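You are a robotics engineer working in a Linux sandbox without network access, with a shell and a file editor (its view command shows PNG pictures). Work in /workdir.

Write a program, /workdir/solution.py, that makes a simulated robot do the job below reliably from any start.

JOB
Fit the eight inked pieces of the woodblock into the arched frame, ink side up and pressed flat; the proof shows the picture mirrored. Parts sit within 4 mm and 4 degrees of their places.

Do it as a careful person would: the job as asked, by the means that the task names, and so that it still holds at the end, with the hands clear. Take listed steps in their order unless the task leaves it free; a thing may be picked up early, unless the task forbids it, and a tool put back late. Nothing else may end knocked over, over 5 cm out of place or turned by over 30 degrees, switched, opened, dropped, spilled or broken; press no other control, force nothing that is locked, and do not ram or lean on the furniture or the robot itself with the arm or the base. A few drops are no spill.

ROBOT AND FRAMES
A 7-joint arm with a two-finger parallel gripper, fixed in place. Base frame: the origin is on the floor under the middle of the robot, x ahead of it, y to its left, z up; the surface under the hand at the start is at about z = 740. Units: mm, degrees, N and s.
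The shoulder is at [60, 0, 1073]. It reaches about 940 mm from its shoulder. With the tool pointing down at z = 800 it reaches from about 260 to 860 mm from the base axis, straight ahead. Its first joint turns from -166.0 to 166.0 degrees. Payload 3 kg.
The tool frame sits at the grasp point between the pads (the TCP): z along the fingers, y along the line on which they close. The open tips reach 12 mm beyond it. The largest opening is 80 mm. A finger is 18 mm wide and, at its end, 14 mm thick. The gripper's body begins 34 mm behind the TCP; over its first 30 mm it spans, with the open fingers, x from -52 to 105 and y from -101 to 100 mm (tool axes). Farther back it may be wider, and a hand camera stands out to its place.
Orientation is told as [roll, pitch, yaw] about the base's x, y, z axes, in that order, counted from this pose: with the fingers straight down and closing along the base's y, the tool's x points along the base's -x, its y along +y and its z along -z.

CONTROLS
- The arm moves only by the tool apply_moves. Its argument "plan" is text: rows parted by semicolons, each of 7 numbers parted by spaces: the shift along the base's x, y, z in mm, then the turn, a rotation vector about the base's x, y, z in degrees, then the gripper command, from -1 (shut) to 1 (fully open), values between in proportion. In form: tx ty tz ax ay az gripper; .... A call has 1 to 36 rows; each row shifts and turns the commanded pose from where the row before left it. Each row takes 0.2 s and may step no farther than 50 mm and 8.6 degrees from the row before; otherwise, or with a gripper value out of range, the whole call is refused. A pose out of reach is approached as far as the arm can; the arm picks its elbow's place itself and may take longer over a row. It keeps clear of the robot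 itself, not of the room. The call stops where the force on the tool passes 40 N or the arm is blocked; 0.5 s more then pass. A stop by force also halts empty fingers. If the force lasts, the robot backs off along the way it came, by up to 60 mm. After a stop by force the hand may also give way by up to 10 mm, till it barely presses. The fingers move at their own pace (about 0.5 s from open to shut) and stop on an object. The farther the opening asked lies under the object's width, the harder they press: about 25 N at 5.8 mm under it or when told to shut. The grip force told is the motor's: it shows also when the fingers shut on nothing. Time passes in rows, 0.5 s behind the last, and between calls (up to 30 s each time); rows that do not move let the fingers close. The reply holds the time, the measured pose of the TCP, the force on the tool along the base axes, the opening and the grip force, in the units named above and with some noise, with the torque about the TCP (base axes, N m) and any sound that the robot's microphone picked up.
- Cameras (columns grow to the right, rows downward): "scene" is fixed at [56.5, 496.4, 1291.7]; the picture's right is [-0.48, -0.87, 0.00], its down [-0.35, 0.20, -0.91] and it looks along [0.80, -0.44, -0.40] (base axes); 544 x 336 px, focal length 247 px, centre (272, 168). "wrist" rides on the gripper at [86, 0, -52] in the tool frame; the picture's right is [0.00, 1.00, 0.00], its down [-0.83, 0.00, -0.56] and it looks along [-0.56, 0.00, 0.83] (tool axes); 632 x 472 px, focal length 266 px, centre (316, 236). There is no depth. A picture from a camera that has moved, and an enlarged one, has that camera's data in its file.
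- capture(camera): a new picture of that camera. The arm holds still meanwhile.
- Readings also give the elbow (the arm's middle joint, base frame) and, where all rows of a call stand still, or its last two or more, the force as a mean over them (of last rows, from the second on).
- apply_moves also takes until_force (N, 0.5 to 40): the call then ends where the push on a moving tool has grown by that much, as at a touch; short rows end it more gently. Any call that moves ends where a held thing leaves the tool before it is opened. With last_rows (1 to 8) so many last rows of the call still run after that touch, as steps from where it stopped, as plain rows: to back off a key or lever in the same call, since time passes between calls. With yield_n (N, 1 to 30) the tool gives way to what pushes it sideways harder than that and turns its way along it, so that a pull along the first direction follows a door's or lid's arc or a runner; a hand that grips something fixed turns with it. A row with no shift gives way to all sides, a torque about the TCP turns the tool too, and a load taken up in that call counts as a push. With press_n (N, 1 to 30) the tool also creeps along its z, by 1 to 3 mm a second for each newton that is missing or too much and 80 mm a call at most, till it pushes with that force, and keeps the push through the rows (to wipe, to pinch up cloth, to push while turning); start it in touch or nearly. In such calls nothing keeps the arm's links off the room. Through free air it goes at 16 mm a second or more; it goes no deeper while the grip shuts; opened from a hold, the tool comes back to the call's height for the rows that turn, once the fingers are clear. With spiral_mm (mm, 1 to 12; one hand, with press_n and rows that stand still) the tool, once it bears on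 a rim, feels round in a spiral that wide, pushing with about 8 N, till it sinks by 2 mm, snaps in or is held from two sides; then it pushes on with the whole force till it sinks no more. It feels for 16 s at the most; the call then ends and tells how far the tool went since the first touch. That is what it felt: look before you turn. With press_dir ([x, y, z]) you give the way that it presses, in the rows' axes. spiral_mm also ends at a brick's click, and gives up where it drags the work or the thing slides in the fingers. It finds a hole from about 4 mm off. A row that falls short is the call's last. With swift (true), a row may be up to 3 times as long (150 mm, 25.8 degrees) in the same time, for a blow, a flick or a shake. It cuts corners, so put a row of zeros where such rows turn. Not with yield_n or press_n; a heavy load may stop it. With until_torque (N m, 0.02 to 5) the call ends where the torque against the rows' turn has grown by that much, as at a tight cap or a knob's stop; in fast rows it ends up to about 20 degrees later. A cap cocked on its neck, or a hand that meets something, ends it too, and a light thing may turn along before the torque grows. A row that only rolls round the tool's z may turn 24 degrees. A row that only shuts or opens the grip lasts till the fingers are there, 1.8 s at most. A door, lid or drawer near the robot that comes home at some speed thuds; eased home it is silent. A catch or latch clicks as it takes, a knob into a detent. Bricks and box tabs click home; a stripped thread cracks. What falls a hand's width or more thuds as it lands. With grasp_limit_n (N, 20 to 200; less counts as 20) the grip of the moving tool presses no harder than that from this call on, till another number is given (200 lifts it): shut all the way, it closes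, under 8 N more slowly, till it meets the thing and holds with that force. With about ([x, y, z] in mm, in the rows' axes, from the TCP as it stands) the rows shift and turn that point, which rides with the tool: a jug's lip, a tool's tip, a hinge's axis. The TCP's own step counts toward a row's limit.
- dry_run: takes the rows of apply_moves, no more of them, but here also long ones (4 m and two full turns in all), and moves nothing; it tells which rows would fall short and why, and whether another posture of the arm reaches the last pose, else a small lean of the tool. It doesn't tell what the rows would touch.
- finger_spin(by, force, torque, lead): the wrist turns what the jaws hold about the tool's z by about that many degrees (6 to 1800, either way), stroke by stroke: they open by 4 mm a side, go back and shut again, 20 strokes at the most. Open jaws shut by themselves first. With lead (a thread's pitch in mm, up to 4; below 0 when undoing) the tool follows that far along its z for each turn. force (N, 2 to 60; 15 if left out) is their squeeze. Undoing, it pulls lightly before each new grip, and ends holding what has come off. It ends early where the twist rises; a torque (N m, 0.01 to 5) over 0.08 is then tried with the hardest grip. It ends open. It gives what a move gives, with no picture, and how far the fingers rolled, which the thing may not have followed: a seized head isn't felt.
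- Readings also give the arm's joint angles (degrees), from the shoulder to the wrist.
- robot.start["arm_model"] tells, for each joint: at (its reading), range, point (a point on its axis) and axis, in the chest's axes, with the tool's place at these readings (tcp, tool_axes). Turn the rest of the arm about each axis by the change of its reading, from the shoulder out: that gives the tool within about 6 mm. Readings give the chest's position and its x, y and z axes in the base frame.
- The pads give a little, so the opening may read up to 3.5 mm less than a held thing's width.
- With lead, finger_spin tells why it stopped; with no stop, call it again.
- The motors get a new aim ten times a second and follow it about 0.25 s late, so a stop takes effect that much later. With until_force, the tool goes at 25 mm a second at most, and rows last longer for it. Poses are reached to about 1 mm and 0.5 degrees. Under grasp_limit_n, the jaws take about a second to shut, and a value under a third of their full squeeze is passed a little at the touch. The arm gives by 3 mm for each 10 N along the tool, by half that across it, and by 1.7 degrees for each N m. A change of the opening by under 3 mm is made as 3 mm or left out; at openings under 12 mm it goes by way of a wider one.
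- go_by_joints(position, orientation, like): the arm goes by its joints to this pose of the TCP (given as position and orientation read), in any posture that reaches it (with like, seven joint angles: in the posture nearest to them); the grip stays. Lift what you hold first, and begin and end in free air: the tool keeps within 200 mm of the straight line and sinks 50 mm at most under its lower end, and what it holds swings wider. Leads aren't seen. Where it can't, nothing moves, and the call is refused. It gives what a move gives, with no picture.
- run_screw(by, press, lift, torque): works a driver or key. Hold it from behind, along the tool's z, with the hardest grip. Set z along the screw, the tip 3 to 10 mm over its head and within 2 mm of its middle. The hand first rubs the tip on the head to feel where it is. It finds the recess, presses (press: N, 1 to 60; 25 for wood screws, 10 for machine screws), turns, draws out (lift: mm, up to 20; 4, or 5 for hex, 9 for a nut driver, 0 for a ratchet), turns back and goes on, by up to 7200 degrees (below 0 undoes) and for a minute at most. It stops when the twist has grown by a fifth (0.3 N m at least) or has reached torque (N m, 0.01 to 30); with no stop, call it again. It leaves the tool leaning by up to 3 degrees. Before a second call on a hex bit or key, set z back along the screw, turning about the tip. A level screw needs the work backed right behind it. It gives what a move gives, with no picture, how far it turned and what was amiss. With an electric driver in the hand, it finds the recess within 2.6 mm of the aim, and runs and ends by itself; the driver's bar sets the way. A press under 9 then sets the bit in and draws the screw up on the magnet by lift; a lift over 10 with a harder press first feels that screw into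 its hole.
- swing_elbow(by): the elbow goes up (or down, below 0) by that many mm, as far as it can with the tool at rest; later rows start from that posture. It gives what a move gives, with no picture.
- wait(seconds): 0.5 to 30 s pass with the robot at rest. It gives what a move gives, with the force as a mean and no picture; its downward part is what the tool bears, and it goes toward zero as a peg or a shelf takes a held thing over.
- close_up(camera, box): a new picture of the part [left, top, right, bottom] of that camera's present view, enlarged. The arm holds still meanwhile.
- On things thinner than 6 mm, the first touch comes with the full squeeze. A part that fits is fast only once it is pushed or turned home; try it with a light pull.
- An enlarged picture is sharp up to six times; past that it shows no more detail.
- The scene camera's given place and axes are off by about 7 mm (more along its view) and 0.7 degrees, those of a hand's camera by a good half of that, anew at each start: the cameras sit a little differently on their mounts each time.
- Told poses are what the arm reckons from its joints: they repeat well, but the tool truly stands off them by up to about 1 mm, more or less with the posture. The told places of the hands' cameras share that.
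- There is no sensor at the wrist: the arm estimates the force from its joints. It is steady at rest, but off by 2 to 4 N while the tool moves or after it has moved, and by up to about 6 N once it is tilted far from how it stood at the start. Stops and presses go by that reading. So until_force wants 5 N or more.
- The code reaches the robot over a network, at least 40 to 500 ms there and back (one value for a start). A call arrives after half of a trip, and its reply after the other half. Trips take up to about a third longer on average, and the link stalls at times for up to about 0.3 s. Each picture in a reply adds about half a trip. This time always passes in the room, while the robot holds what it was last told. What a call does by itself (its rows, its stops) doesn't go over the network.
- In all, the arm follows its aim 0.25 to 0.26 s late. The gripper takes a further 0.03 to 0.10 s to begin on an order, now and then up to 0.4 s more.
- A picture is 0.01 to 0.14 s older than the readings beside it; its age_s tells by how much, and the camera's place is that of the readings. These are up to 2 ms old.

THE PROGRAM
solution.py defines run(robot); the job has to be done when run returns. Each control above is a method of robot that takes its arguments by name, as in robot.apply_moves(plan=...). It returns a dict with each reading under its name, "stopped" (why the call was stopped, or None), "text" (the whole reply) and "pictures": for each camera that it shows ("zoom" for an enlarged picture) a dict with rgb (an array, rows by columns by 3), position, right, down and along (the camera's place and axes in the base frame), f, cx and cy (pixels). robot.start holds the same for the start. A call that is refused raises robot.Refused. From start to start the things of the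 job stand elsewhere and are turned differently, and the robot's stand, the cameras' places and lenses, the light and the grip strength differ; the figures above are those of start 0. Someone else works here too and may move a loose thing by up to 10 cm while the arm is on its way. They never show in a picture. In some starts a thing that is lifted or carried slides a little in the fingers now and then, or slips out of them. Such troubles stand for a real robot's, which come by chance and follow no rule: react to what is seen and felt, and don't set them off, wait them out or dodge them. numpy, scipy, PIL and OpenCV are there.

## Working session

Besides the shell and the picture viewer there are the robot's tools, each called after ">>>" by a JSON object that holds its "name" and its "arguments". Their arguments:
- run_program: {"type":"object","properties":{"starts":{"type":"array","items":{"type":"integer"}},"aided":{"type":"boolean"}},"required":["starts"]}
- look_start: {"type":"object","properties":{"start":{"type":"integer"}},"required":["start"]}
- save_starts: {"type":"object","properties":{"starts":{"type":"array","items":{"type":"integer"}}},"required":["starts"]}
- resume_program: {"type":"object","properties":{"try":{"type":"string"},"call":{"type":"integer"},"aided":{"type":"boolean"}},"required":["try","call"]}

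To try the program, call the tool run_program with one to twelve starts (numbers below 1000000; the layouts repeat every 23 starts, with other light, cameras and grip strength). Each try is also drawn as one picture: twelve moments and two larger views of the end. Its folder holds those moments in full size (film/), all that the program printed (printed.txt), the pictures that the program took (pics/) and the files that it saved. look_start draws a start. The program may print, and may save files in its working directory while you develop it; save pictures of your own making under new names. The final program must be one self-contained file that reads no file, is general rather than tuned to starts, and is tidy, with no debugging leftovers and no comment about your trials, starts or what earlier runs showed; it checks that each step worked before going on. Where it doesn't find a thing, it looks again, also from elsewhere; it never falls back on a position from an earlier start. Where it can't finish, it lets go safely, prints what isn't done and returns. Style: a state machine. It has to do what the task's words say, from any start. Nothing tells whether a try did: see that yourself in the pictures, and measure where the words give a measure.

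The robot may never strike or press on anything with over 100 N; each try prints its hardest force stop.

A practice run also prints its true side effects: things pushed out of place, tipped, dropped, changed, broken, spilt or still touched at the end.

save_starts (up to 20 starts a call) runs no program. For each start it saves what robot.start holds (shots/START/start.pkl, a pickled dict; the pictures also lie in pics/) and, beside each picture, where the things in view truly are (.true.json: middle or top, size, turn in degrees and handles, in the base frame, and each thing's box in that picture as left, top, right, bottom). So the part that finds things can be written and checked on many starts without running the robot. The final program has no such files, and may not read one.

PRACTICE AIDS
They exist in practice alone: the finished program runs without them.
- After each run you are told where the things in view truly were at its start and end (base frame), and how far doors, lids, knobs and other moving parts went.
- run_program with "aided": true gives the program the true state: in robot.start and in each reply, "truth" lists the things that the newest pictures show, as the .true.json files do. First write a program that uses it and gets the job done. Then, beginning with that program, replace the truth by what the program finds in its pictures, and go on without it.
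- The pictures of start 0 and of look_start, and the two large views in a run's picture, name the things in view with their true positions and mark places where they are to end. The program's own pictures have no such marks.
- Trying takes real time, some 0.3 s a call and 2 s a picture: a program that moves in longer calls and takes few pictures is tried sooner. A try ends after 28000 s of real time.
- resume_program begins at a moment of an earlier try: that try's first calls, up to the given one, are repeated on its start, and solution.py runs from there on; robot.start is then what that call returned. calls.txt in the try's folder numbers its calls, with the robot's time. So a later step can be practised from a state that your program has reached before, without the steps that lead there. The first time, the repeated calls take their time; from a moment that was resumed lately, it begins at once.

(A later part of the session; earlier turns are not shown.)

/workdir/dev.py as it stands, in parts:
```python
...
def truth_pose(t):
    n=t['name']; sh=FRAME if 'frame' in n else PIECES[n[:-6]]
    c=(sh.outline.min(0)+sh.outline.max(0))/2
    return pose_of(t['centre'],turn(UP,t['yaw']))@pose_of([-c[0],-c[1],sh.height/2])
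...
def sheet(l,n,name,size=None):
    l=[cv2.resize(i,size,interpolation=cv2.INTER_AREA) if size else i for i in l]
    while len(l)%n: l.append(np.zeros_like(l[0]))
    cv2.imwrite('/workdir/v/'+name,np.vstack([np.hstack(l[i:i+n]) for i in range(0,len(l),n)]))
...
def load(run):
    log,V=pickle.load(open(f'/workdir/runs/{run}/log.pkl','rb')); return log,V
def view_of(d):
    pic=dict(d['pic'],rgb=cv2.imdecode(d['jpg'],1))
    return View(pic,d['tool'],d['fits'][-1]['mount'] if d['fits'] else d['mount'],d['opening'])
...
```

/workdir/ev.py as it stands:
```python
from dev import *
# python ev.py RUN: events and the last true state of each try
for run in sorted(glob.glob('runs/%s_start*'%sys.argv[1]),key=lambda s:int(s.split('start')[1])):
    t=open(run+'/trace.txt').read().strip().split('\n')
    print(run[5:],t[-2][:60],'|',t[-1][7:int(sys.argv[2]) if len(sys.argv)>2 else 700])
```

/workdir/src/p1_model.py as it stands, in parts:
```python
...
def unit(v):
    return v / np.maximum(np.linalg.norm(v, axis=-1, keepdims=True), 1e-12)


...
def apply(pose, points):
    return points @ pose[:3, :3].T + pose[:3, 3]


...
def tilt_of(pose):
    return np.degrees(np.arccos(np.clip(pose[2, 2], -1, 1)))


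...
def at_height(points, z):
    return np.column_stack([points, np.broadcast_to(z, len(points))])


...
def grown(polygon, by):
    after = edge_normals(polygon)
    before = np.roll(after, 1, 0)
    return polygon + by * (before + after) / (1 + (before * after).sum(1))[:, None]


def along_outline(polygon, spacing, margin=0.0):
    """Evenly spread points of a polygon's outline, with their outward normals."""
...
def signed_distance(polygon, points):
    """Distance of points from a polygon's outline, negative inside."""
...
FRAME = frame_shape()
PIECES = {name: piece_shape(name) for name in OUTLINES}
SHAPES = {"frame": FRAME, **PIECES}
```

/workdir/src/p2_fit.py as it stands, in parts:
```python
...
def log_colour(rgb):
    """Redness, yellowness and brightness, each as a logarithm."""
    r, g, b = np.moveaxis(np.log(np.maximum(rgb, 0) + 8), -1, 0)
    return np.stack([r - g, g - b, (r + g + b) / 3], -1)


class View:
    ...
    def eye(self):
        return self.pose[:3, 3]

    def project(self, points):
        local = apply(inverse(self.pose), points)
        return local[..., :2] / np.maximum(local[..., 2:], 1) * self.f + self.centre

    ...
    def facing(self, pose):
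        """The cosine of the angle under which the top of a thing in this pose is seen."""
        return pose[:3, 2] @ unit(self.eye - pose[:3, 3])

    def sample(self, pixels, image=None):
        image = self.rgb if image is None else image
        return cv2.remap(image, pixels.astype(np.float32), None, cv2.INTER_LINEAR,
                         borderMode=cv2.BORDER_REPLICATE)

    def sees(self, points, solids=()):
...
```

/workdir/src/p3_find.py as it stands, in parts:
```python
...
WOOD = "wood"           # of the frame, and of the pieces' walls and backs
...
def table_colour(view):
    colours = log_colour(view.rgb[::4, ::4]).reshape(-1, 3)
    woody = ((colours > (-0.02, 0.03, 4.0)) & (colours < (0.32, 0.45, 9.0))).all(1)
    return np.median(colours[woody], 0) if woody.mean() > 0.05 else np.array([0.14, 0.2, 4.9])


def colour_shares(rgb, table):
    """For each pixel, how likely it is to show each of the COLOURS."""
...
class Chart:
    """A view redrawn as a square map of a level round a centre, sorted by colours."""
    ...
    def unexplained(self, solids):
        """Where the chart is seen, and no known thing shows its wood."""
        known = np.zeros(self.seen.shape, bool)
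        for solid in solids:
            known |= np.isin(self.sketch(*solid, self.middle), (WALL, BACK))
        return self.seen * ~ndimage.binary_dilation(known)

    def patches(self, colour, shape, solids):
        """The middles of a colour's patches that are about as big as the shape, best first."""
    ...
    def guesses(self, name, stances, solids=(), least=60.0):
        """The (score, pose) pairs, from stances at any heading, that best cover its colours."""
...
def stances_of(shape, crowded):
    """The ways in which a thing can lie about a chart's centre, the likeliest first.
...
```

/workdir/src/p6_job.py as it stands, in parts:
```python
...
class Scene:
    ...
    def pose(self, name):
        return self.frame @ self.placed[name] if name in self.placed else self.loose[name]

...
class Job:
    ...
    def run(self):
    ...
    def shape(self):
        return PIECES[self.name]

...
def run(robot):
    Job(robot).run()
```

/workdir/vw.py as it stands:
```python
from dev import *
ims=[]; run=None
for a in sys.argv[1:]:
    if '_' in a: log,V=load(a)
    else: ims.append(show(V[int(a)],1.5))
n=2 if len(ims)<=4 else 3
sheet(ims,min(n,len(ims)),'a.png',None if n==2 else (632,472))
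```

```bash
cd /workdir && grep -v "^     mv" runs/017_start45/trace.txt | cut -c1-260 | sed -n '1,140p' | grep -n "step" | head -60; ls runs/017_start45 | head; python ev.py 017 500
```

```text
4:[64] find_pieces None -> check #5 #6(stre 0.98/1.00 i0.68) #7(gabl 0.98/1.00 i0.65) #8(tree 0.92/0.99 i0.76) #9(step 0.93/0.99 i0.76) #10(low  0.96/0.99 i0.69) #11(even 0.96/0.99 i0.89) #12(sun 0.89/0.97 i0.71) #13 #14 #15(day  0.91/0.77 i0.85)
19:[160] find_pieces gabled house -> check #26 #27(gabl 0.97/0.99 i0.62) #28(low  0.95/0.99 i0.76) #29(day  0.91/0.97 i0.88) #30 #31(tree 0.98/0.67 i0.68) #32(step 0.96/0.98 i0.87) #33(even 0.89/0.99 i0.90) #34(sun 0.95/0.98 i0.74)
36:[274] find_pieces tree -> check #44 #45(low  0.96/0.69 i0.68) #46(day  0.83/0.25) #47(even 0.93/0.68 i0.90) #48(sun 0.90/0.96 i0.73) #49(tree 0.91/0.99 i0.00) #50 #51(step 0.95/0.98 i0.87) #52 #53(day  0.91/0.75 i0.86)
43:[345] find_pieces tree -> check #57 #58(low  0.98/0.44) #59(even 0.91/0.84 i0.68) #60(sun 0.75/0.71 i0.89) #61(tree 0.98/0.99 i0.00) #62 #63(step 0.94/0.97 i0.72) #64(even 0.98/0.87 i0.90) #65(sun 0.98/0.97 i0.75) #66 #67 #68 #69 #70 #71 #72(low  0.94/0.99 i0.
49:[417] find_pieces tree -> check #78 #79(step 0.96/0.41) #80(day  0.89/0.76 i0.89) #81(even 0.94/0.96 i0.91) #82(tree 0.98/0.99 i0.00) #83 #84(step 0.88/0.73 i0.77) #85(low  0.95/0.94 i0.74) #86(tree 0.98/0.99 i0.00) #87 #88(sun 0.97/0.98 i0.74)
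56:[488] find_pieces tree -> check #92 #93(step 0.90/0.76 i0.76) #94(low  0.98/0.82 i0.71) #95(day  0.85/0.88 i0.88) #96(even 0.95/0.97 i0.90) #97(sun 0.93/0.44) #98(tree 0.89/0.99 i0.00) #99 #100(tree 0.93/0.99 i0.00) #101 #102(sun 0.95/0.98 i0.75)
63:[552] find_pieces tree -> check #106 #107(tree 0.93/1.00 i0.85) #108(step 0.96/0.51 i0.74) #109(low  0.96/0.40) #110(day  0.86/0.99 i0.85) #111(even 0.91/0.97 i0.90) #112(sun 0.89/0.44) #113 #114(step 0.93/0.98 i0.87) #115(low  0.96/0.99 i0.67) #116(sun 0.95/0
75:[623] approach stepped house -> close_in #124(step 0.97/1.00) piece [713.44,-259.54,774.77] tilt 1 r 703 grasp [0.,-0.,3.] hd 90 lean 0 roll 0 w 45 c -2.8
76:[625] close_in stepped house -> take #125(step 0.93/1.00)
77:[632] take stepped house -> carry
78:carry stepped house INTERRUPTED stopped in row 6: the held thing left the tool; the commanded pose is now the measured one
80:[638] recover stepped house -> find_pieces
81:[640] find_pieces stepped house -> check #127 #128(step 0.92/0.99 i0.78) #129(low  0.97/0.99 i0.69) #130(day  0.85/0.82 i0.85) #131(even 0.96/1.00 i0.89) #132(sun 0.92/1.00 i0.74)
82:[654] check stepped house -> choose #133(fram 0.98/0.69)(tree 0.89/0.99 i0.83)(gabl 0.89/0.99 i0.72)(stre 0.87/0.90 i0.71) fr [575.06,66.64,-88.58] off st[0.7,0.5,0.2] ga[0.2,0.3,0.1] tr[0.2,0.9,0.1]
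83:[658] approach stepped house -> close_in #134(step 0.98/0.95) piece [695.99,-174.18,774.45] tilt 0 r 659 grasp [0.,-0.,3.] hd 90 lean 0 roll 0 w 45 c -2.8
84:[660] close_in stepped house -> take #135(step 0.96/0.95)
85:[666] take stepped house -> carry
86:[670] carry stepped house -> align #136(step 0.97/0.69) inhand [0.36,0.15,0.14,-0.79,-0.36,-0.23] w 44.2
87:[677] align stepped house -> align #137(step 0.92/0.77)(fram 0.90/0.71) err [-0.08,-0.05,-4.4,0.23,-0.51,-0.19] entry [1.5,-1.5] fr [574.24,66.66,-88.61]
88:[677] align stepped house -> put_back #138(step 0.51/0.68) err [-1.79,1.35,0.1,0.22,0.19,0.01] entry [1.5,-1.5] fr [574.24,66.66,-88.61]
89:put_back stepped house INTERRUPTED stopped in row 1: the held thing left the tool; the commanded pose is now the measured one
91:[681] recover stepped house -> find_pieces
92:[704] find_pieces stepped house -> check #139 #140(step 0.92/0.96 i0.74) #141(low  0.94/0.99 i0.72) #142(day  0.95/0.44) #143(even 0.92/0.99 i0.90) #144(sun 0.89/0.94 i0.73) #145 #146 #147(day  0.88/0.77 i0.86)
93:[709] check stepped house -> choose #148(fram 0.96/0.61)(tree 0.92/0.99 i0.83)(gabl 0.87/0.99 i0.73)(stre 0.87/0.93 i0.74) fr [574.87,66.07,-88.56] off st[0.6,0.4,0.2] ga[0.2,0.3,0.2] tr[0.1,0.8,0.1]
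94:[715] approach stepped house -> approach #149(step 0.99/0.84) piece [562.12,86.3,786.02] tilt 0 r 509 grasp [0.,-18.,6.] hd 90 lean 8 roll 8 w 45 c inf
95:[728] approach stepped house -> approach #150(step 0.83/0.99) piece [566.88,86.91,785.] tilt 0 r 514 grasp [0.,25.67,6.44] hd -91 lean 11 roll -7 w 45 c inf
96:[740] approach stepped house -> approach #151(step 0.99/0.98) piece [563.86,86.86,785.42] tilt 1 r 511 grasp [0.,27.31,6.64] hd 89 lean 18 roll 7 w 45 c inf
97:[748] approach stepped house -> approach #152(step 0.99/0.99) piece [563.72,87.06,786.77] tilt 1 r 511
98:[754] approach stepped house -> approach #153(step 0.99/0.85) piece [562.46,86.25,785.42] tilt 0 r 510 grasp [0.,-0.,6.] hd 90 lean 8 roll 8 w 45 c inf
99:[762] approach stepped house -> choose #154(step 1.00/1.00) piece [563.61,87.06,786.54] tilt 1 r 511
100:[768] approach stepped house -> approach #155(step 0.99/0.84) piece [562.31,86.41,785.98] tilt 0 r 509 grasp [0.,-24.,6.] hd 90 lean 8 roll 8 w 45 c inf
101:[780] approach stepped house -> approach #156(step 0.84/0.99) piece [566.76,86.86,784.92] tilt 0 r 514 grasp [0.,25.67,6.44] hd -91 lean 11 roll -7 w 45 c inf
102:[792] approach stepped house -> approach #157(step 0.99/0.98) piece [563.78,87.03,785.09] tilt 1 r 511 grasp [0.,27.31,6.64] hd 89 lean 18 roll 7 w 45 c inf
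103:[801] approach stepped house -> approach #158(step 0.99/0.99) piece [563.76,87.01,786.62] tilt 1 r 511
104:[808] approach stepped house -> approach #159(step 0.99/0.85) piece [562.37,86.61,786.05] tilt 0 r 510 grasp [0.,-6.,6.] hd 90 lean 8 roll 8 w 45 c inf
105:[820] approach stepped house -> choose #160(step 0.82/0.99) piece [566.94,86.61,785.02] tilt 0 r 514 grasp [0.,25.67,6.44] hd -91 lean 11 roll -7 w 45 c inf
106:[830] approach stepped house -> approach #161(step 0.99/0.98) piece [563.72,86.64,785.02] tilt 1 r 511 grasp [0.,27.31,6.64] hd 89 lean 18 roll 7 w 45 c inf
107:[838] approach stepped house -> approach #162(step 0.99/0.99) piece [563.64,86.86,786.76] tilt 1 r 511
108:[844] approach stepped house -> approach #163(step 0.98/0.85) piece [562.61,86.57,785.86] tilt 0 r 510 grasp [0.,-0.,6.] hd 90 lean 8 roll 8 w 45 c inf
109:[856] approach stepped house -> approach #164(step 0.86/0.99) piece [566.89,86.75,784.85] tilt 0 r 514 grasp [0.,25.67,6.44] hd -91 lean 11 roll -7 w 45 c inf
110:[869] approach stepped house -> approach #165(step 0.99/0.98) piece [563.84,86.61,785.05] tilt 1 r 511 grasp [0.,27.31,6.64] hd 89 lean 18 roll 7 w 45 c inf
111:[876] approach stepped house -> choose #166(step 0.99/0.99) piece [563.75,86.98,787.01] tilt 1 r 511
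112:[881] approach stepped house -> approach #167(step 0.99/0.85) piece [562.43,86.71,785.52] tilt 0 r 510 grasp [0.,-0.,6.] hd 90 lean 8 roll 8 w 45 c inf
113:[889] approach stepped house -> approach #168(step 0.99/0.99) piece [563.62,87.05,786.79] tilt 1 r 511
114:[895] approach stepped house -> approach #169(step 0.98/0.85) piece [562.83,86.41,785.5] tilt 0 r 510 grasp [0.,-0.,6.] hd 90 lean 8 roll 8 w 45 c inf
115:[904] approach stepped house -> approach #170(step 1.00/1.00) piece [563.46,86.89,786.7] tilt 1 r 511
116:[910] approach stepped house -> approach #171(step 0.98/0.85) piece [562.74,86.45,785.81] tilt 0 r 510 grasp [0.,-0.,6.] hd 90 lean 8 roll 8 w 45 c inf
117:[919] approach stepped house -> choose #172(step 0.99/1.00) piece [563.4,86.8,786.72] tilt 1 r 511
118:[924] approach stepped house -> approach #173(step 0.98/0.85) piece [562.61,86.35,785.68] tilt 0 r 510 grasp [0.,-6.,6.] hd 90 lean 8 roll 8 w 45 c inf
119:[932] approach stepped house -> approach #174(step 1.00/1.00) piece [563.74,86.9,786.75] tilt 1 r 511
120:[939] approach stepped house -> approach #175(step 0.99/0.85) piece [562.5,86.48,785.6] tilt 0 r 510 grasp [0.,-6.,6.] hd 90 lean 8 roll 8 w 45 c inf
121:[947] approach stepped house -> approach #176(step 0.99/0.99) piece [563.29,86.69,786.58] tilt 1 r 511
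122:[954] approach stepped house -> approach #177(step 0.98/0.85) piece [562.55,86.65,785.8] tilt 0 r 510 grasp [0.,-6.,6.] hd 90 lean 8 roll 8 w 45 c inf
123:[966] approach stepped house -> choose #178(step 0.84/0.99) piece [566.82,86.54,785.06] tilt 0 r 514 grasp [0.,25.67,6.44] hd -91 lean 11 roll -7 w 45 c inf
124:[975] approach stepped house -> approach #179(step 0.99/0.98) piece [563.94,86.5,785.04] tilt 1 r 511 grasp [0.,27.31,6.64] hd 89 lean 18 roll 7 w 45 c inf
125:[982] approach stepped house -> approach #180(step 0.99/0.99) piece [563.7,86.82,786.56] tilt 1 r 511
126:[988] approach stepped house -> approach #181(step 0.99/0.85) piece [562.43,86.48,785.57] tilt 0 r 510 grasp [0.,-6.,6.] hd 90 lean 8 roll 8 w 45 c inf
127:[996] approach stepped house -> approach #182(step 0.99/0.99) piece [563.75,86.65,786.56] tilt 1 r 511
128:[1003] approach stepped house -> approach #183(step 0.99/0.84) piece [562.22,86.42,785.85] tilt 0 r 509 grasp [0.,-18.,6.] hd 90 lean 8 roll 8 w 45 c inf
129:[1014] approach stepped house -> choose #184(step 0.82/0.99) piece [566.8,86.92,785.] tilt 0 r 514 grasp [0.,25.67,6.44] hd -91 lean 11 roll -7 w 45 c inf
calls.txt
film
film.png
log.pkl
pics
printed.txt
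solution.py
trace.txt
017_start38 All eight pieces are seated. | press:tree>check choose:tree>nudge nudge:tree>check DROP:day  recover:day >find_pieces DROP:even recover:even>find_pieces take:even>set_aside set_aside:even>find_pieces take:even>set_aside set_aside:even>push_over push_over:even>find_pieces DROP:sun recover:sun>find_pieces
017_start41 All eight pieces are seated. | approach:gabl>find_pieces DROP:tree recover:tree>find_pieces take:tree>set_aside set_aside:tree>find_pieces take:tree>set_aside set_aside:tree>push_over push_over:tree>find_pieces DROP:step recover:step>find_pieces press:step>check choose:step>nudge nudge:step>check DROP:sun recover:sun>find_pieces
017_start43 All eight pieces are seated. | lower:stre>align DROP:step recover:step>find_pieces press:step>check DROP:low  recover:low >find_pieces choose:step>nudge nudge:step>check DROP:day  recover:day >find_pieces take:day >set_aside set_aside:day >find_pieces take:day >set_aside set_aside:day >push_over push_over:day >find_pieces lower:even>align align:even>put_back put_back:even>find_pieces
017_start44 All eight pieces are seated. | DROP:gabl recover:gabl>find_pieces press:tree>check choose:tree>nudge nudge:tree>check DROP:low  recover:low >find_pieces take:low >set_aside set_aside:low >push_over push_over:low >find_pieces press:day >check DROP:even recover:even>find_pieces take:even>set_aside set_aside:even>find_pieces take:even>set_aside set_aside:even>find_pieces take:even>set_aside set_aside:even>push_over push_over:even>find_pieces
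017_start45 Not seated: stepped house, low house, day sky | close_in:gabl>approach approach:gabl>find_pieces DROP:tree recover:tree>find_pieces close_in:tree>approach approach:tree!stop recover:tree>find_pieces take:tree>set_aside set_aside:tree>find_pieces take:tree>set_aside set_aside:tree>push_over push_over:tree>find_pieces take:tree>set_aside set_aside:tree>push_over push_over:tree>find_pieces carry:step!slip recover:step>find_pieces align:step>put_back put_back:step!slip recover:step>find_pieces approach:step>choose approach:step>choose appr
017_start46 All eight pieces are seated. | DROP:gabl recover:gabl>find_pieces lower:tree>align lower:tree>align lower:tree>put_back put_back:tree>find_pieces unwind close_in:tree>approach approach:tree>find_pieces lower:tree>align lower:tree>align lower:tree>put_back put_back:tree>find_pieces lower:tree>align lower:tree>align lower:tree>put_back put_back:tree>find_pieces lower:tree>align lower:tree>align lower:tree>put_back put_back:tree>find_pieces lower:tree>align lower:tree>align lower:tree>put_back put_back:tree>find_pieces lo
017_start47 All eight pieces are seated. | align:stre!slip recover:stre>find_pieces press:stre>check choose:stre>nudge nudge:stre>check choose:stre>nudge nudge:stre>check choose:stre>nudge nudge:stre>check choose:stre>nudge nudge:stre>check choose:stre>nudge nudge:stre>check choose:stre>nudge nudge:stre>check choose:stre>nudge nudge:stre>check choose:stre>nudge nudge:stre>check choose:stre>nudge nudge:stre>check choose:stre>nudge nudge:stre>check choose:stre>nudge nudge:stre>check choose:stre>nudge nudge:stre>check choose:stre>nud
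017_start48 All eight pieces are seated. | close_in:stre>approach approach:stre>find_pieces take:stre!slip recover:stre>find_pieces DROP:stre recover:stre>find_pieces press:stre>check choose:stre>nudge nudge:stre>check DROP:gabl recover:gabl>find_pieces approach:gabl>drag drag:gabl>find_pieces take:gabl!slip recover:gabl>find_pieces take:gabl>set_aside set_aside:gabl>find_pieces take:gabl>set_aside set_aside:gabl>push_over push_over:gabl>find_pieces press:step>check choose:step>nudge nudge:step>check approach:even>find_pieces reco
017_start50 All eight pieces are seated. | DROP:stre recover:stre>find_pieces take:stre>set_aside set_aside:stre>find_pieces lower:stre>align DROP:tree recover:tree>find_pieces take:tree>set_aside set_aside:tree>find_pieces take:tree>set_aside set_aside:tree>push_over push_over:tree>find_pieces DROP:low  recover:low >find_pieces take:low >set_aside set_aside:low >push_over push_over:low >find_pieces
017_start74 All eight pieces are seated. | take:stre>set_aside set_aside:stre>push_over push_over:stre>find_pieces recover:tree>find_pieces press:tree>check choose:tree>nudge nudge:tree>check DROP:step recover:step>find_pieces align:low >put_back put_back:low >find_pieces carry:day !slip recover:day >find_pieces carry:day !slip recover:day >find_pieces DROP:even recover:even>find_pieces lower:even>align
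```

```bash
cd /workdir && python vw.py 017_start45 148 149 152 154 && python - <<'E'
from dev import *
log,V=load('017_start45')
for k,t in V[152]['truth'].items(): print(k,t['centre'],t['yaw'],t.get('tilt'))
E
```

```text
arched block frame [575.0, 66.0, 762.0] -89.0 0
street piece [519.0, 64.0, 772.0] -88.0 0
gabled house piece [561.0, 142.0, 772.0] -89.0 0
stepped house piece [567.0, 87.0, 772.0] -85.0 0
low house piece [704.0, 147.0, 763.0] -8.0 0
tree piece [569.0, -8.0, 772.0] -89.0 0
sun piece [661.0, -346.0, 751.0] 32.0 0
day sky piece [712.0, 293.0, 763.0] -67.0 0
evening sky piece [607.0, -163.0, 763.0] 22.0 0
inking board [632.0, 67.0, 746.0] -89.0 0Traceback (most recent call last):
  File "<stdin>", line 3, in <module>
KeyError: 'yaw'
```

View /workdir/v/a.png

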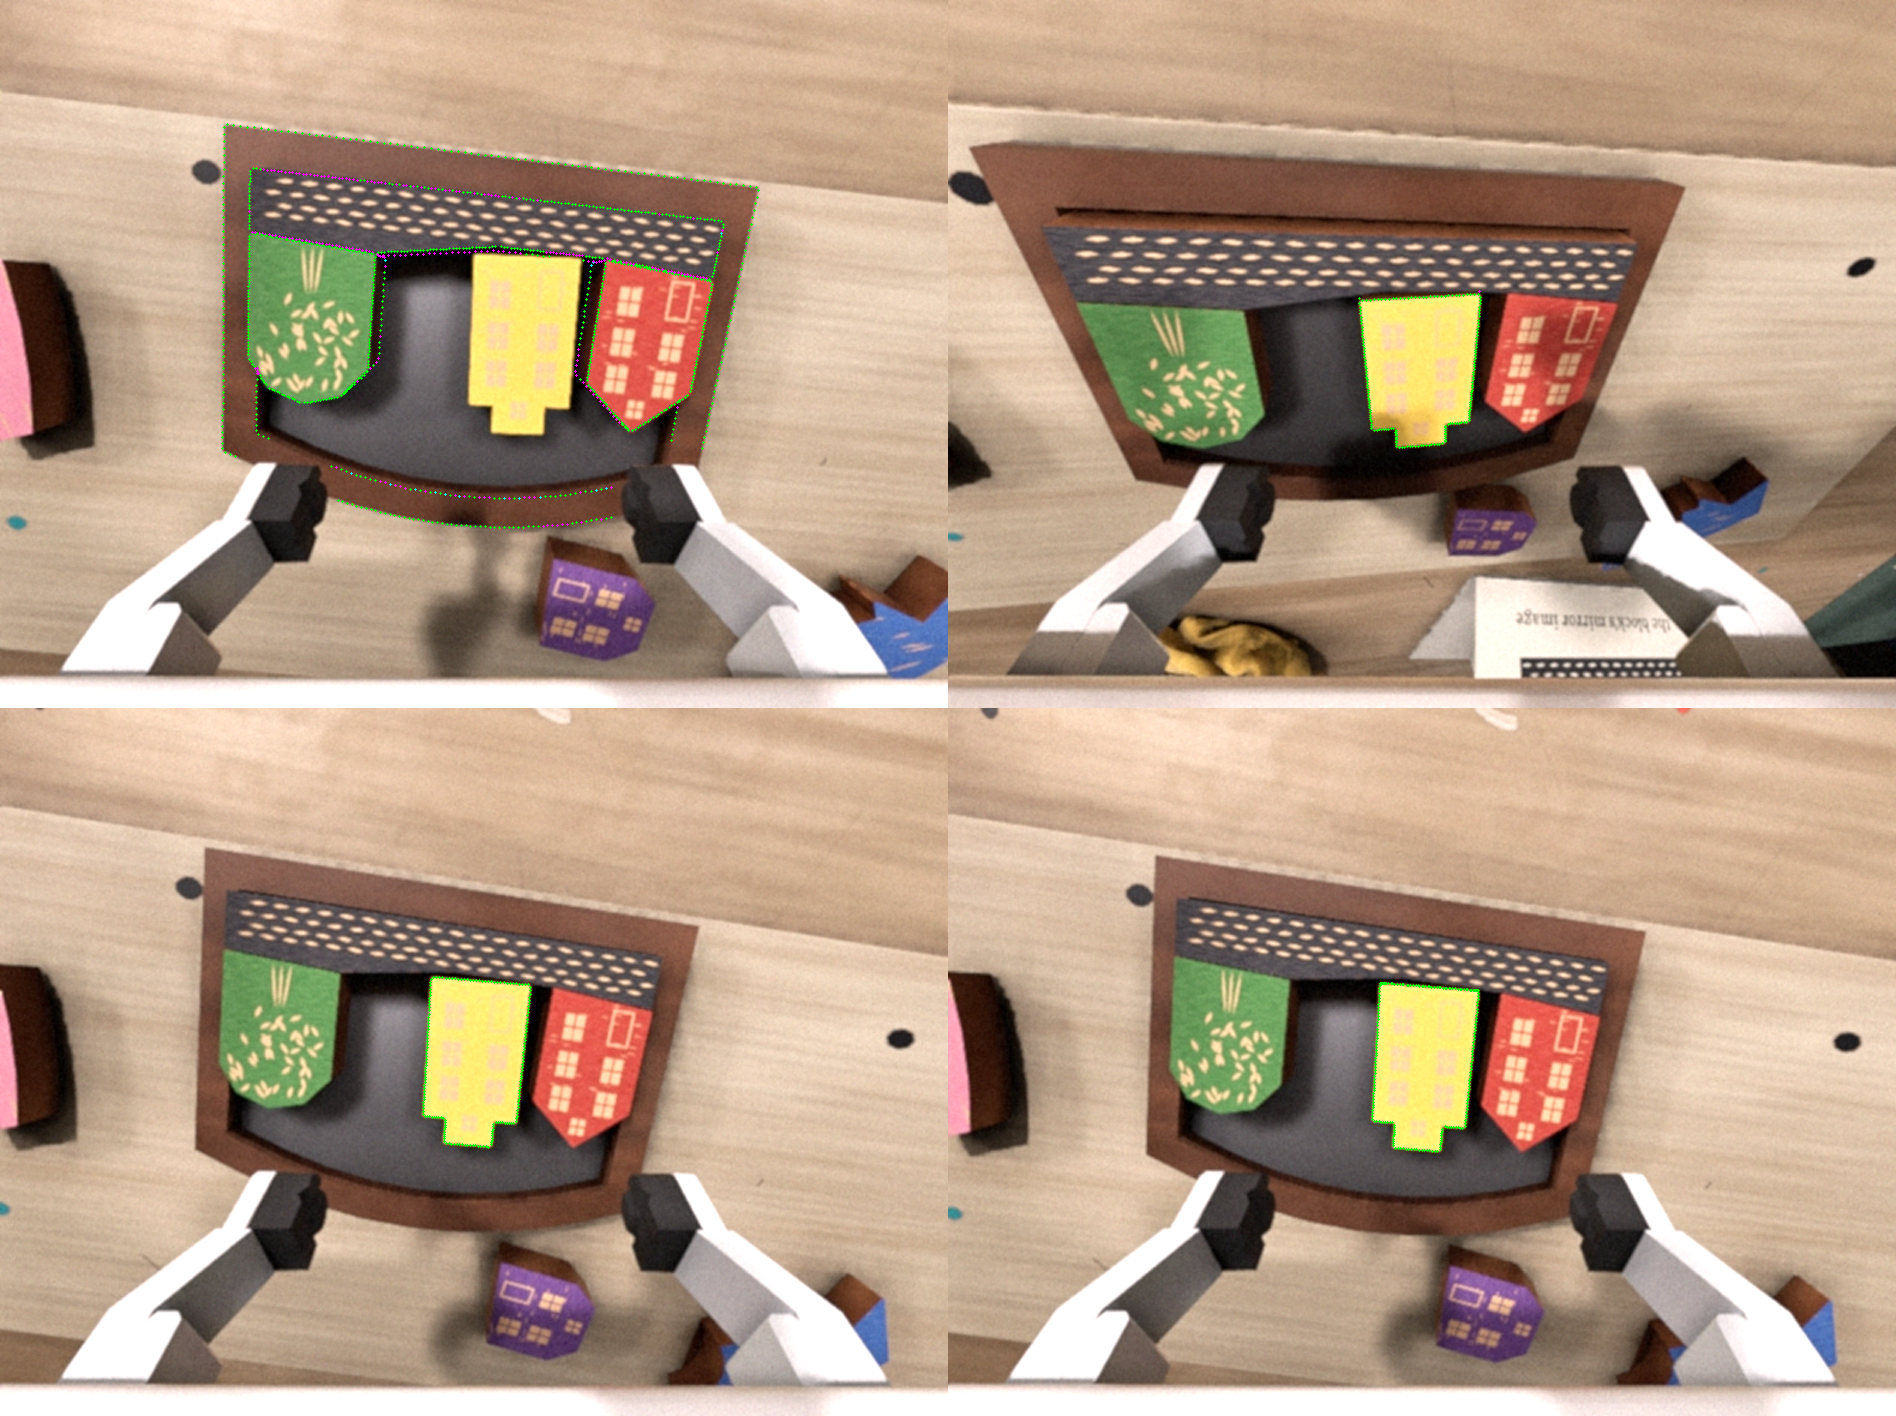

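```bash
cd /workdir && cut -c1-230 runs/017_start47/trace.txt | sed -n '5,62p'
```

```text
[76] find_pieces None -> check #5 #6(stre 0.99/1.00 i0.83) #7(gabl 0.87/0.99 i0.44) #8(tree 0.99/0.99 i0.83) #9(step 0.90/0.97 i0.68) #10(low  0.98/0.99 i0.72) #11(day  0.93/0.51) #12(even 0.94/0.75 i0.89) #13(sun 0.90/0.97 i0.68)
[82] check None -> choose #17(fram 0.99/0.89) fr [616.79,-98.41,-90.96] off 
[86] approach street -> close_in #18(stre 0.97/0.99) piece [504.82,149.65,771.82] tilt 7 r 470 grasp [-22.,-1.8,3.] hd 0 lean 0 roll 0 w 20 c 0.1
[89] close_in street -> take #19(stre 0.98/0.86)
     mv 9 [2.05,0.01,-17.88] {'until_force': 8} -> [488.0, 134.8, 772.4] F [2.0, 0.8, 1.9] w 32.8  
[97] take street -> carry
[103] carry street -> align #20(stre 0.99/0.42) inhand [-0.55,-0.09,-0.57,-0.61,-0.14,0.52] w 19.5
     mv 2 [0.02,-1.17,-6.94] {} -> [557.1, -81.2, 815.0] F [0.7, 0.3, 2.4] w 0.0 stopped in row 2: the held thing left the tool; the commanded pose is  
align street INTERRUPTED stopped in row 2: the held thing left the tool; the commanded pose is now the measured one
A move ended early: stopped in row 2: the held thing left the tool; the commanded pose is now the measured one
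[109] recover street -> find_pieces
[136] find_pieces street -> check #22 #23(stre 0.94/1.00 i0.84) #24(gabl 0.88/0.99 i0.44) #25(tree 0.98/1.00 i0.74) #26(step 0.93/0.97 i0.66) #27(low  0.96/0.99 i0.77) #28(sun 0.90/0.99 i0.68) #29 #30(even 0.95/0.83 i0.88) #31 #32
[142] check street -> choose #33(fram 0.99/0.87)(stre 0.94/1.00 i0.82) fr [616.94,-98.38,-90.98] off st[-0.4,8.8,-0.2]
     mv 29 [0.,0.,-29.] {'until_force': 7.0} -> [566.7, -101.9, 794.6] F [-0.5, -0.2, 0.9] w 0.0 stopped in row 28: the force on the tool changed by as much as was ask 
     mv 4 [0.,0.,0.] {'press_n': 18.0} -> [566.7, -101.8, 794.4] F [-5.6, 1.3, 16.4] w 0.0  
     mv 29 [0.,0.,-29.] {'until_force': 7.0} -> [568.5, -171.6, 794.7] F [0.7, -0.6, 1.0] w 0.0 stopped in row 29: the force on the tool changed by as much as was ask 
     mv 4 [0.,0.,0.] {'press_n': 18.0} -> [568.5, -171.7, 794.5] F [-4.2, 1.3, 16.1] w 0.0  
     mv 29 [0.,0.,-29.] {'until_force': 7.0} -> [566.7, -31.6, 794.8] F [0.7, -1.2, 0.7] w 0.0 stopped in row 28: the force on the tool changed by as much as was ask 
     mv 4 [0.,0.,0.] {'press_n': 18.0} -> [566.8, -31.6, 794.5] F [-3.1, 0.7, 15.9] w 0.0  
[181] press street -> check
[183] check street -> choose #34(fram 0.99/0.86)(stre 0.93/1.00 i0.82) fr [617.04,-98.39,-90.94] off st[-0.1,8.8,-0.2]
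[183] choose street -> nudge
     mv 36 [0.,0.,-36.] {'until_force': 7.0} -> [566.6, -32.5, 794.8] F [-0.6, 1.4, 2.7] w 0.0 stopped in row 25: the force on the tool changed by as much as was ask 
     mv 5 [-10.,0.08,0.] {'press_n': 7.0} -> [557.2, -32.0, 794.7] F [1.7, 0.8, 6.1] w 0.0  
[197] nudge street -> check
[200] check street -> choose #35(fram 0.99/0.86)(stre 0.34/1.00 i0.68) fr [616.92,-98.72,-90.95] off st[-0.1,8.8,-0.2]
[200] choose street -> nudge
     mv 36 [0.,0.,-36.] {'until_force': 7.0} -> [565.9, -32.9, 794.7] F [0.2, -0.9, -0.1] w 0.0 stopped in row 27: the force on the tool changed by as much as was ask 
     mv 5 [-10.,0.08,0.] {'press_n': 7.0} -> [557.7, -32.6, 794.4] F [3.6, 0.0, 5.1] w 0.0  
[214] nudge street -> check
[217] check street -> choose #36(fram 0.99/0.86)(stre 0.33/1.00 i0.66) fr [616.81,-98.81,-91.] off st[-0.1,8.8,-0.2]
[217] choose street -> nudge
     mv 36 [0.,0.,-36.] {'until_force': 7.0} -> [566.2, -32.1, 794.7] F [0.8, -0.8, -0.2] w 0.0 stopped in row 25: the force on the tool changed by as much as was ask 
     mv 5 [-10.,0.09,0.] {'press_n': 7.0} -> [559.1, -31.9, 794.9] F [6.1, -0.2, 9.1] w 0.0  
[231] nudge street -> check
[234] check street -> choose #37(fram 0.99/0.86)(stre 0.33/1.00 i0.66) fr [616.67,-98.7,-90.92] off st[-0.1,8.8,-0.2]
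[234] choose street -> nudge
     mv 36 [0.,0.,-36.] {'until_force': 7.0} -> [565.8, -32.6, 794.6] F [-0.5, 0.8, 0.4] w 0.0 stopped in row 27: the force on the tool changed by as much as was ask 
     mv 5 [-10.,0.08,0.] {'press_n': 7.0} -> [558.3, -32.6, 794.7] F [2.9, 0.8, 8.6] w 0.0  
[248] nudge street -> check
[251] check street -> choose #38(fram 0.99/0.86)(stre 0.32/1.00 i0.67) fr [616.54,-98.24,-90.91] off st[-0.1,8.8,-0.2]
[251] choose street -> nudge
     mv 36 [0.,0.,-36.] {'until_force': 7.0} -> [565.9, -32.3, 794.6] F [0.7, 0.4, 1.1] w 0.0 stopped in row 27: the force on the tool changed by as much as was ask 
     mv 5 [-10.,0.08,0.] {'press_n': 7.0} -> [557.7, -32.2, 794.7] F [4.1, 0.3, 7.1] w 0.0  
[266] nudge street -> check
[268] check street -> choose #39(fram 0.99/0.86)(stre 0.33/1.00 i0.66) fr [616.57,-98.69,-90.95] off st[-0.1,8.8,-0.2]
[268] choose street -> nudge
     mv 36 [0.,0.,-36.] {'until_force': 7.0} -> [565.8, -33.0, 794.8] F [1.1, -0.1, 0.8] w 0.0 stopped in row 28: the force on the tool changed by as much as was ask 
     mv 5 [-10.,0.08,0.] {'press_n': 7.0} -> [557.9, -32.4, 794.8] F [4.5, 0.9, 6.3] w 0.0  
[283] nudge street -> check
[285] check street -> choose #40(fram 0.99/0.86)(stre 0.32/1.00 i0.66) fr [616.48,-98.62,-90.86] off st[-0.1,8.8,-0.2]
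[285] choose street -> nudge
     mv 36 [0.,0.,-36.] {'until_force': 7.0} -> [566.2, -32.6, 794.7] F [1.3, 0.7, 1.0] w 0.0 stopped in row 27: the force on the tool changed by as much as was ask 
     mv 5 [-10.,0.07,0.] {'press_n': 7.0} -> [558.8, -32.8, 794.6] F [6.3, 1.3, 8.6] w 0.0  
[300] nudge street -> check
[302] check street -> choose #41(fram 0.99/0.86)(stre 0.31/1.00 i0.67) fr [616.56,-98.62,-90.9] off st[-0.1,8.8,-0.2]
[302] choose street -> nudge
     mv 36 [0.,0.,-36.] {'until_force': 7.0} -> [566.0, -32.2, 794.6] F [1.3, -0.8, 1.5] w 0.0 stopped in row 28: the force on the tool changed by as much as was ask 
```

```bash
cd /workdir && grep -v "^     mv" runs/017_start46/trace.txt | cut -c1-400 | sed -n '14,24p'; cat > t55.py <<'E'
from dev import *
log,V=load('017_start46')
ims=[]
for i in range(27,60):
    d=V[i]
    if d['pic']['f']>300: continue
    T=d['truth']; t=T['gabled house piece']; c=np.array(t['centre'],float)
    v=view_of(d)
    if not v.sees(c[None]).all(): continue
    fr=[t for k,t in T.items() if 'frame' in k][0]
    sol=[(FRAME,truth_pose(fr)),(PIECES['street'],truth_pose(T['street piece']))]
    ax=v.pose[:3,2]; ch=Chart(v,v.eye+ax*(768-v.eye[2])/ax[2],520)
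    top=c+[0,0,11]; ray=top-v.eye; near=v.eye+ray*(768-v.eye[2])/ray[2]
    col,row=((near-ch.centre)[:2]/1.5+ch.middle).astype(int)
    w=ch.shares[WOOD]; u=ch.unexplained(sol)
    print(i,t['tilt'],'share',w[row-8:row+8,col-8:col+8].mean().round(2),'unexp',u[row-8:row+8,col-8:col+8].mean().round(2),[np.linalg.norm(p-near).round() for p in ch.patches(WOOD,PIECES['gabled house'],sol)][:6],(log_colour(v.sample(v.project(top[None,None])))[0,0]-table_colour(v)).round(2))
    if len(ims)<4:
        s=np.s_[max(row-90,0):row+90,max(col-90,0):col+90]
        px=v.project(c).astype(int); crop=v.rgb[max(px[1]-70,0):px[1]+70,max(px[0]-70,0):px[0]+70,::-1].astype('u1')
        ims+= [cv2.resize(crop,(400,400)),cv2.resize(cv2.cvtColor((w*u*255).astype('u1')[s],8),(400,400))]
sheet(ims,4,'a.png')
E
python t55.py
```

```text
[94] let_go street -> check
[96] check street -> choose #24(fram 0.98/0.73)(stre 0.98/1.00 i0.68) fr [598.1,-46.07,7.33] off st[0.1,0.4,0.3]
[129] press street -> choose
[133] approach gabled house -> close_in #25(gabl 0.99/0.99) piece [617.42,232.54,773.67] tilt 0 r 604 grasp [-0.25,0.,3.] hd 90 lean 0 roll 0 w 47 c -2.8
[137] close_in gabled house -> take #26(gabl 0.98/0.99)
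[142] take gabled house -> carry
DROP gabled house [556.,-21.4,900.5] 45
[152] recover gabled house -> find_pieces
[241] find_pieces gabled house -> check #27 #28(tree 0.98/0.99 i0.74) #29(step 0.89/0.99 i0.79) #30(low  0.97/0.95 i0.72) #31(even 0.96/0.95 i0.90) #32(sun 0.98/0.62 i0.90) #33 #34 #35 #36 #37(day  0.92/0.80 i0.88) #38(gabl 0.43/0.99 i0.00) #39 #40 #41 #42 #43 #44 #45 #46 #47 #48 #49 #50 #51(gabl 0.67/0.99 i0.00) #52 #53 #54 #55 #56 #57
[247] check gabled house -> choose #58(fram 0.98/0.72)(stre 0.98/1.00 i0.68) fr [598.35,-46.27,7.31] off st[0.3,0.2,0.2]
[252] approach tree -> close_in #59(tree 0.95/1.00) piece [504.81,-295.82,769.79] tilt 20 r 534 grasp [-0.31,0.,3.] hd -90 lean 0 roll 0 w 53 c -1.9
27 180 share 0.97 unexp 1.0 [np.float64(6.0), np.float64(392.0)] [ 0.26  0.08 -0.29]
34 180 share 0.89 unexp 1.0 [np.float64(13.0), np.float64(93.0), np.float64(176.0)] [ 0.3   0.15 -0.29]
36 180 share 0.97 unexp 1.0 [np.float64(5.0)] [ 0.24  0.06 -0.2 ]
39 180 share 0.95 unexp 1.0 [np.float64(4.0), np.float64(393.0)] [ 0.3   0.13 -0.35]
43 180 share 0.96 unexp 1.0 [np.float64(3.0), np.float64(184.0)] [ 0.27  0.08 -0.25]
45 180 share 0.97 unexp 1.0 [np.float64(5.0), np.float64(281.0)] [ 0.27  0.08 -0.3 ]
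53 180 share 0.93 unexp 1.0 [np.float64(6.0), np.float64(395.0)] [ 0.29  0.13 -0.33]
58 180 share 0.93 unexp 1.0 [np.float64(6.0), np.float64(222.0), np.float64(103.0)] [ 0.33  0.15 -0.35]
```

View /workdir/v/a.png

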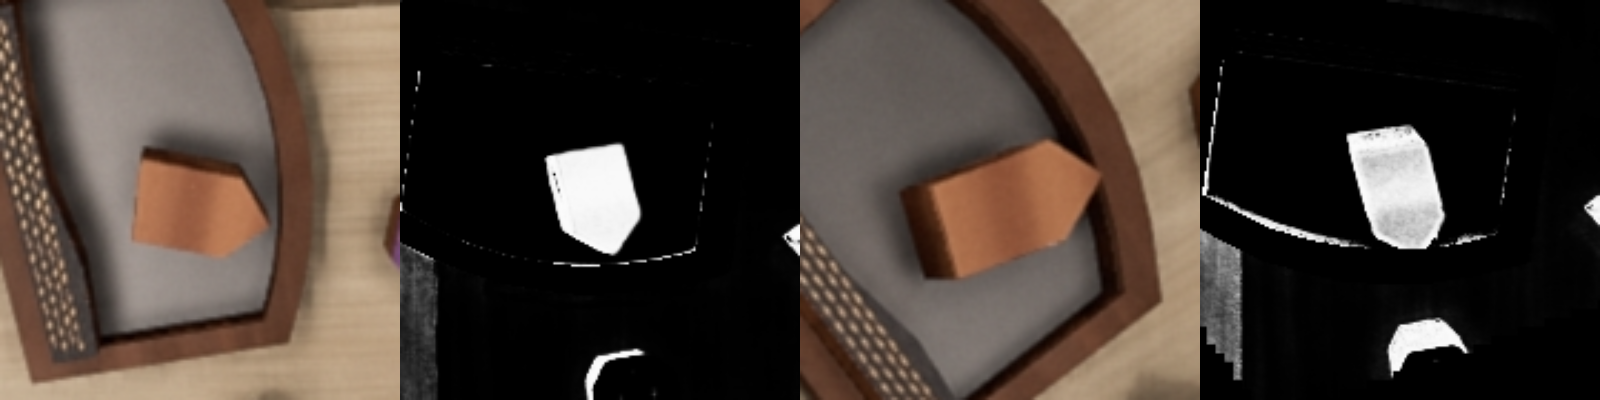

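```bash
cd /workdir && cat > t56.py <<'E'
from dev import *
log,V=load('017_start46')
for i in (33,35,38,40,44,46):
    d=V[i]; v=view_of(d)
    print(i,d['pic']['f'],[(r['name'],r['near'].round(),r['pose'] is not None) for r in d['recs']],d['truth']['gabled house piece']['centre'])
    for r in d['recs'][:1]:
        sol=[(SHAPES[n],p) for n,p in r['solids']]; shape=PIECES[r['name']]; near=r['near']; sight=unit(v.eye-near)
        for rise,st in stances_of(shape,True):
            ch=Chart(v,near+rise*sight,shape.radius+shape.height+25)
            print('   ',rise,len(st),[(round(s),round(tilt_of(p))) for s,p in ch.guesses(r['name'],st,sol,1)][:4])
        print('   table',table_colour(v))
sheet([cv2.resize(view_of(V[i]).rgb[:,:,::-1].astype('u1'),(421,315)) for i in (33,35,38,40,44,46)],3,'a.png')
E
python t56.py
```

```text
33 1282.8 [('gabled house', array([623., -19., 768.]), False)] [621.0, -16.0, 772.0]
    0 1 []
    0 6 []
    0 6 []
    15 6 []
    33 7 []
    20 6 []
    20 6 []
   table [0.09 0.05 4.86]
35 1130.6 [('gabled house', array([624., -18., 768.]), False)] [621.0, -16.0, 772.0]
    0 1 []
    0 6 []
    0 6 []
    15 6 []
    33 7 []
    20 6 []
    20 6 []
   table [0.08 0.05 4.64]
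38 1158.9 [('gabled house', array([620., -27., 768.]), False)] [621.0, -16.0, 772.0]
    0 1 []
    0 6 []
    0 6 []
    15 6 []
    33 7 []
    20 6 [(76, 128), (71, 128)]
    20 6 []
   table [0.08 0.05 4.9 ]
40 1206.7 [('gabled house', array([622., -19., 768.]), False)] [621.0, -16.0, 772.0]
    0 1 []
    0 6 []
    0 6 []
    15 6 []
    33 7 []
    20 6 []
    20 6 []
   table [0.08 0.05 4.87]
44 1217.7 [('gabled house', array([617., -33., 768.]), False)] [621.0, -16.0, 772.0]
    0 1 []
    0 6 []
    0 6 []
    15 6 []
    33 7 []
    20 6 []
    20 6 []
   table [0.07 0.05 4.81]
46 1292.7 [('gabled house', array([617., -17., 768.]), False)] [621.0, -16.0, 772.0]
    0 1 []
    0 6 []
    0 6 []
    15 6 []
    33 7 []
    20 6 []
    20 6 []
   table [0.07 0.05 4.89]
```

View /workdir/v/a.png

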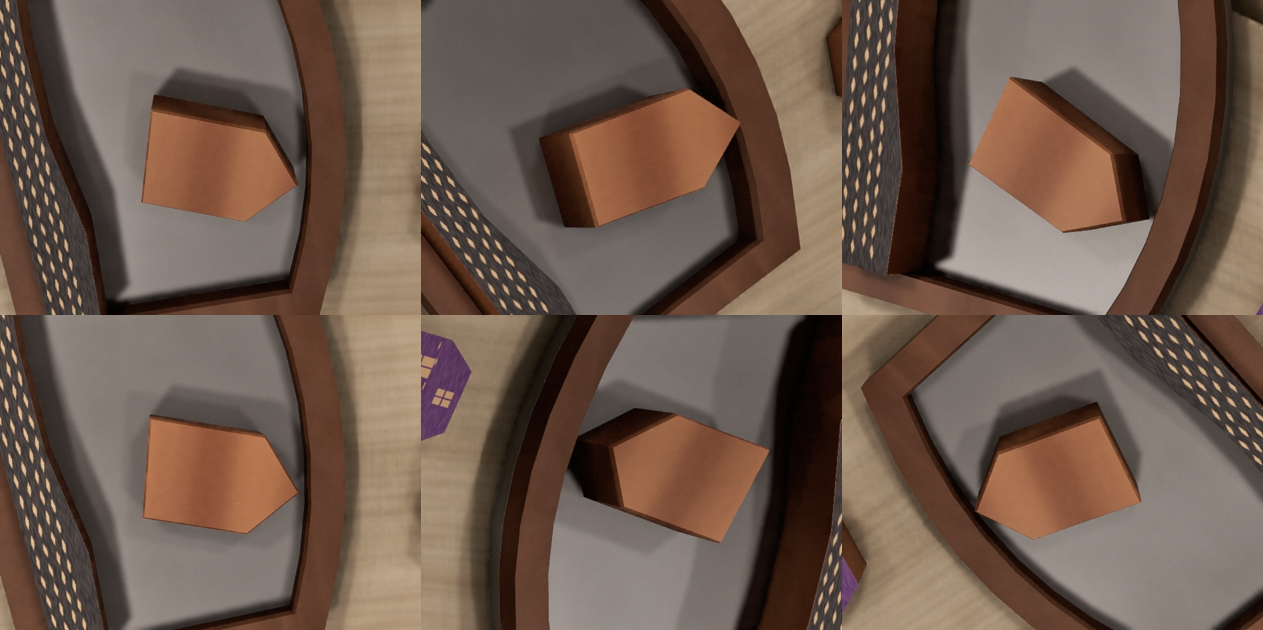

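```bash
cd /workdir && cat > t57.py <<'E'
from dev import *
from multiprocessing import Pool
def one(run):
    log,V=load(run[5:]); out=[]; wide=[]
    for i,d in enumerate(V[:90]):
        v=view_of(d); t=table_colour(v)
        if d['pic']['f']<300: wide.append(t)
        best={}
        for f in d['fits']:
            n=f['parts'][0][0]
            if len(f['parts'])==1 and n!='frame' and f['match']>best.get(n,{'match':.85})['match'] and f['seen']>.6: best[n]=f
        for n,f in best.items():
            P=f['pose']; sh=PIECES[n]
            g=np.mgrid[-100:100:3,-50:50:3].reshape(2,-1).T; g=g[signed_distance(sh.outline,g)<-3]
            fc=v.facing(P)
            if abs(fc)<.4: continue
            pts=apply(P,at_height(g,0 if fc>0 else -22)); pts=pts[v.sees(pts,[(SHAPES[a],p) for a,p in f['solids']])]
            if len(pts)<30: continue
            rgb=v.sample(v.project(pts)[None]); key=n if fc>0 else WOOD
            if key=='street': continue
            out.append((key,d['pic']['f']>300,[colour_shares(rgb,tt)[key].mean() for tt in (t,wide[-1],wide[0],np.median(wide,0),np.median(wide[:5],0))],run[5:],i))
    return out,np.array(wide)
if __name__=='__main__':
    with Pool(2) as P: R=P.map(one,sorted(glob.glob('runs/01[2467]_start*')),1)
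    O=sum([r[0] for r in R],[])
    print('own lastwide first runmed first5')
    for key in sorted({o[0] for o in O}):
        for z in (0,1):
            A=np.array([o[2] for o in O if o[0]==key and o[1]==z]); print(key[:7],z,len(A),'mean',A.mean(0),'p3',np.percentile(A,3,axis=0),'min',A.min(0))
    print(np.mean([r[1].std(0) for r in R],0),np.std([np.median(r[1],0) for r in R],0))
E
python t57.py
```

```text
own lastwide first runmed first5
day sky 0 122 mean [0.88 0.88 0.86 0.87 0.86] p3 [0.53 0.53 0.5  0.51 0.49] min [0.45 0.45 0.45 0.45 0.45]
day sky 1 110 mean [0.93 0.93 0.93 0.93 0.93] p3 [0.92 0.92 0.92 0.92 0.92] min [0.91 0.91 0.91 0.91 0.91]
evening 0 125 mean [0.87 0.87 0.9  0.91 0.9 ] p3 [0.47 0.47 0.67 0.63 0.63] min [0.08 0.08 0.26 0.15 0.15]
evening 1 109 mean [0.94 0.92 0.92 0.94 0.94] p3 [0.78 0.78 0.83 0.83 0.85] min [0.65 0.61 0.66 0.66 0.71]
gabled  0 375 mean [0.62 0.62 0.61 0.62 0.61] p3 [0.45 0.45 0.41 0.42 0.41] min [0.27 0.27 0.15 0.16 0.16]
gabled  1 74 mean [0.67 0.67 0.67 0.67 0.67] p3 [0.63 0.62 0.62 0.62 0.61] min [0.34 0.4  0.5  0.47 0.37]
low hou 0 173 mean [0.73 0.73 0.74 0.73 0.73] p3 [0.52 0.52 0.52 0.52 0.51] min [0.21 0.21 0.21 0.21 0.21]
low hou 1 99 mean [0.8 0.8 0.8 0.8 0.8] p3 [0.76 0.78 0.78 0.78 0.78] min [0.72 0.76 0.77 0.76 0.76]
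stepped 0 286 mean [0.81 0.81 0.81 0.81 0.8 ] p3 [0.59 0.59 0.59 0.57 0.56] min [0.34 0.34 0.45 0.45 0.43]
stepped 1 90 mean [0.82 0.81 0.8  0.81 0.81] p3 [0.75 0.62 0.48 0.48 0.56] min [0.73 0.29 0.4  0.36 0.52]
sun 0 85 mean [0.7  0.7  0.67 0.71 0.7 ] p3 [0.27 0.27 0.29 0.27 0.27] min [0.15 0.15 0.17 0.16 0.15]
sun 1 109 mean [0.86 0.85 0.85 0.86 0.87] p3 [0.8  0.75 0.75 0.78 0.8 ] min [0.54 0.35 0.4  0.49 0.55]
tree 0 334 mean [0.74 0.74 0.76 0.76 0.74] p3 [0.44 0.44 0.5  0.48 0.44] min [0.3  0.3  0.25 0.27 0.22]
tree 1 85 mean [0.85 0.85 0.85 0.85 0.85] p3 [0.84 0.84 0.84 0.83 0.83] min [0.73 0.84 0.83 0.83 0.83]
wood 0 13 mean [0.89 0.89 0.91 0.92 0.92] p3 [0.72 0.72 0.75 0.81 0.82] min [0.71 0.71 0.67 0.77 0.78]
wood 1 13 mean [0.9  0.91 0.9  0.89 0.9 ] p3 [0.83 0.81 0.78 0.76 0.77] min [0.82 0.8  0.75 0.73 0.74]
[0.02 0.02 0.08] [0.03 0.02 0.09]
```

```bash
cd /workdir && cat > t58.py <<'E'
from dev import *
from multiprocessing import Pool
def one(run):
    log,V=load(run[5:]); d=V[1]; v=view_of(d)
    F=[f for f in d['fits'] if f['parts'][0][0]=='frame'][-1]['pose']
    g=np.mgrid[-70:70:5,-40:40:5].reshape(2,-1).T
    fl=np.median(log_colour(v.sample(v.project(apply(F,at_height(g,-10.6)))[None]))[0],0)
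    ring=along_outline(grown(FRAME.outline,25),5)[0]; p=apply(F,at_height(ring,-20)); p=p[v.sees(p)]
    bd=np.median(log_colour(v.sample(v.project(p)[None]))[0],0)
    return np.r_[fl,bd,table_colour(view_of(V[0]))]
if __name__=='__main__':
    with Pool(2) as P: R=np.array(P.map(one,sorted(glob.glob('runs/01[24567]_start*')),1))
    print(len(R)); print(np.percentile(R,(0,5,50,95,100),axis=0)); print(np.percentile(R[:,3:6]-R[:,:3],(0,50,100),axis=0))
E
python t58.py
```

```text
48
[[-0.03 -0.06  4.5   0.06  0.11  4.56  0.07  0.13  4.67]
 [-0.02 -0.02  4.7   0.08  0.14  4.76  0.1   0.15  4.83]
 [ 0.03  0.04  4.87  0.13  0.2   4.96  0.14  0.22  4.94]
 [ 0.09  0.09  4.99  0.18  0.23  5.09  0.19  0.26  5.07]
 [ 0.15  0.15  5.14  0.21  0.28  5.26  0.2   0.28  5.18]]
[[ 0.03  0.02 -0.17]
 [ 0.09  0.16  0.09]
 [ 0.12  0.19  0.18]]
```

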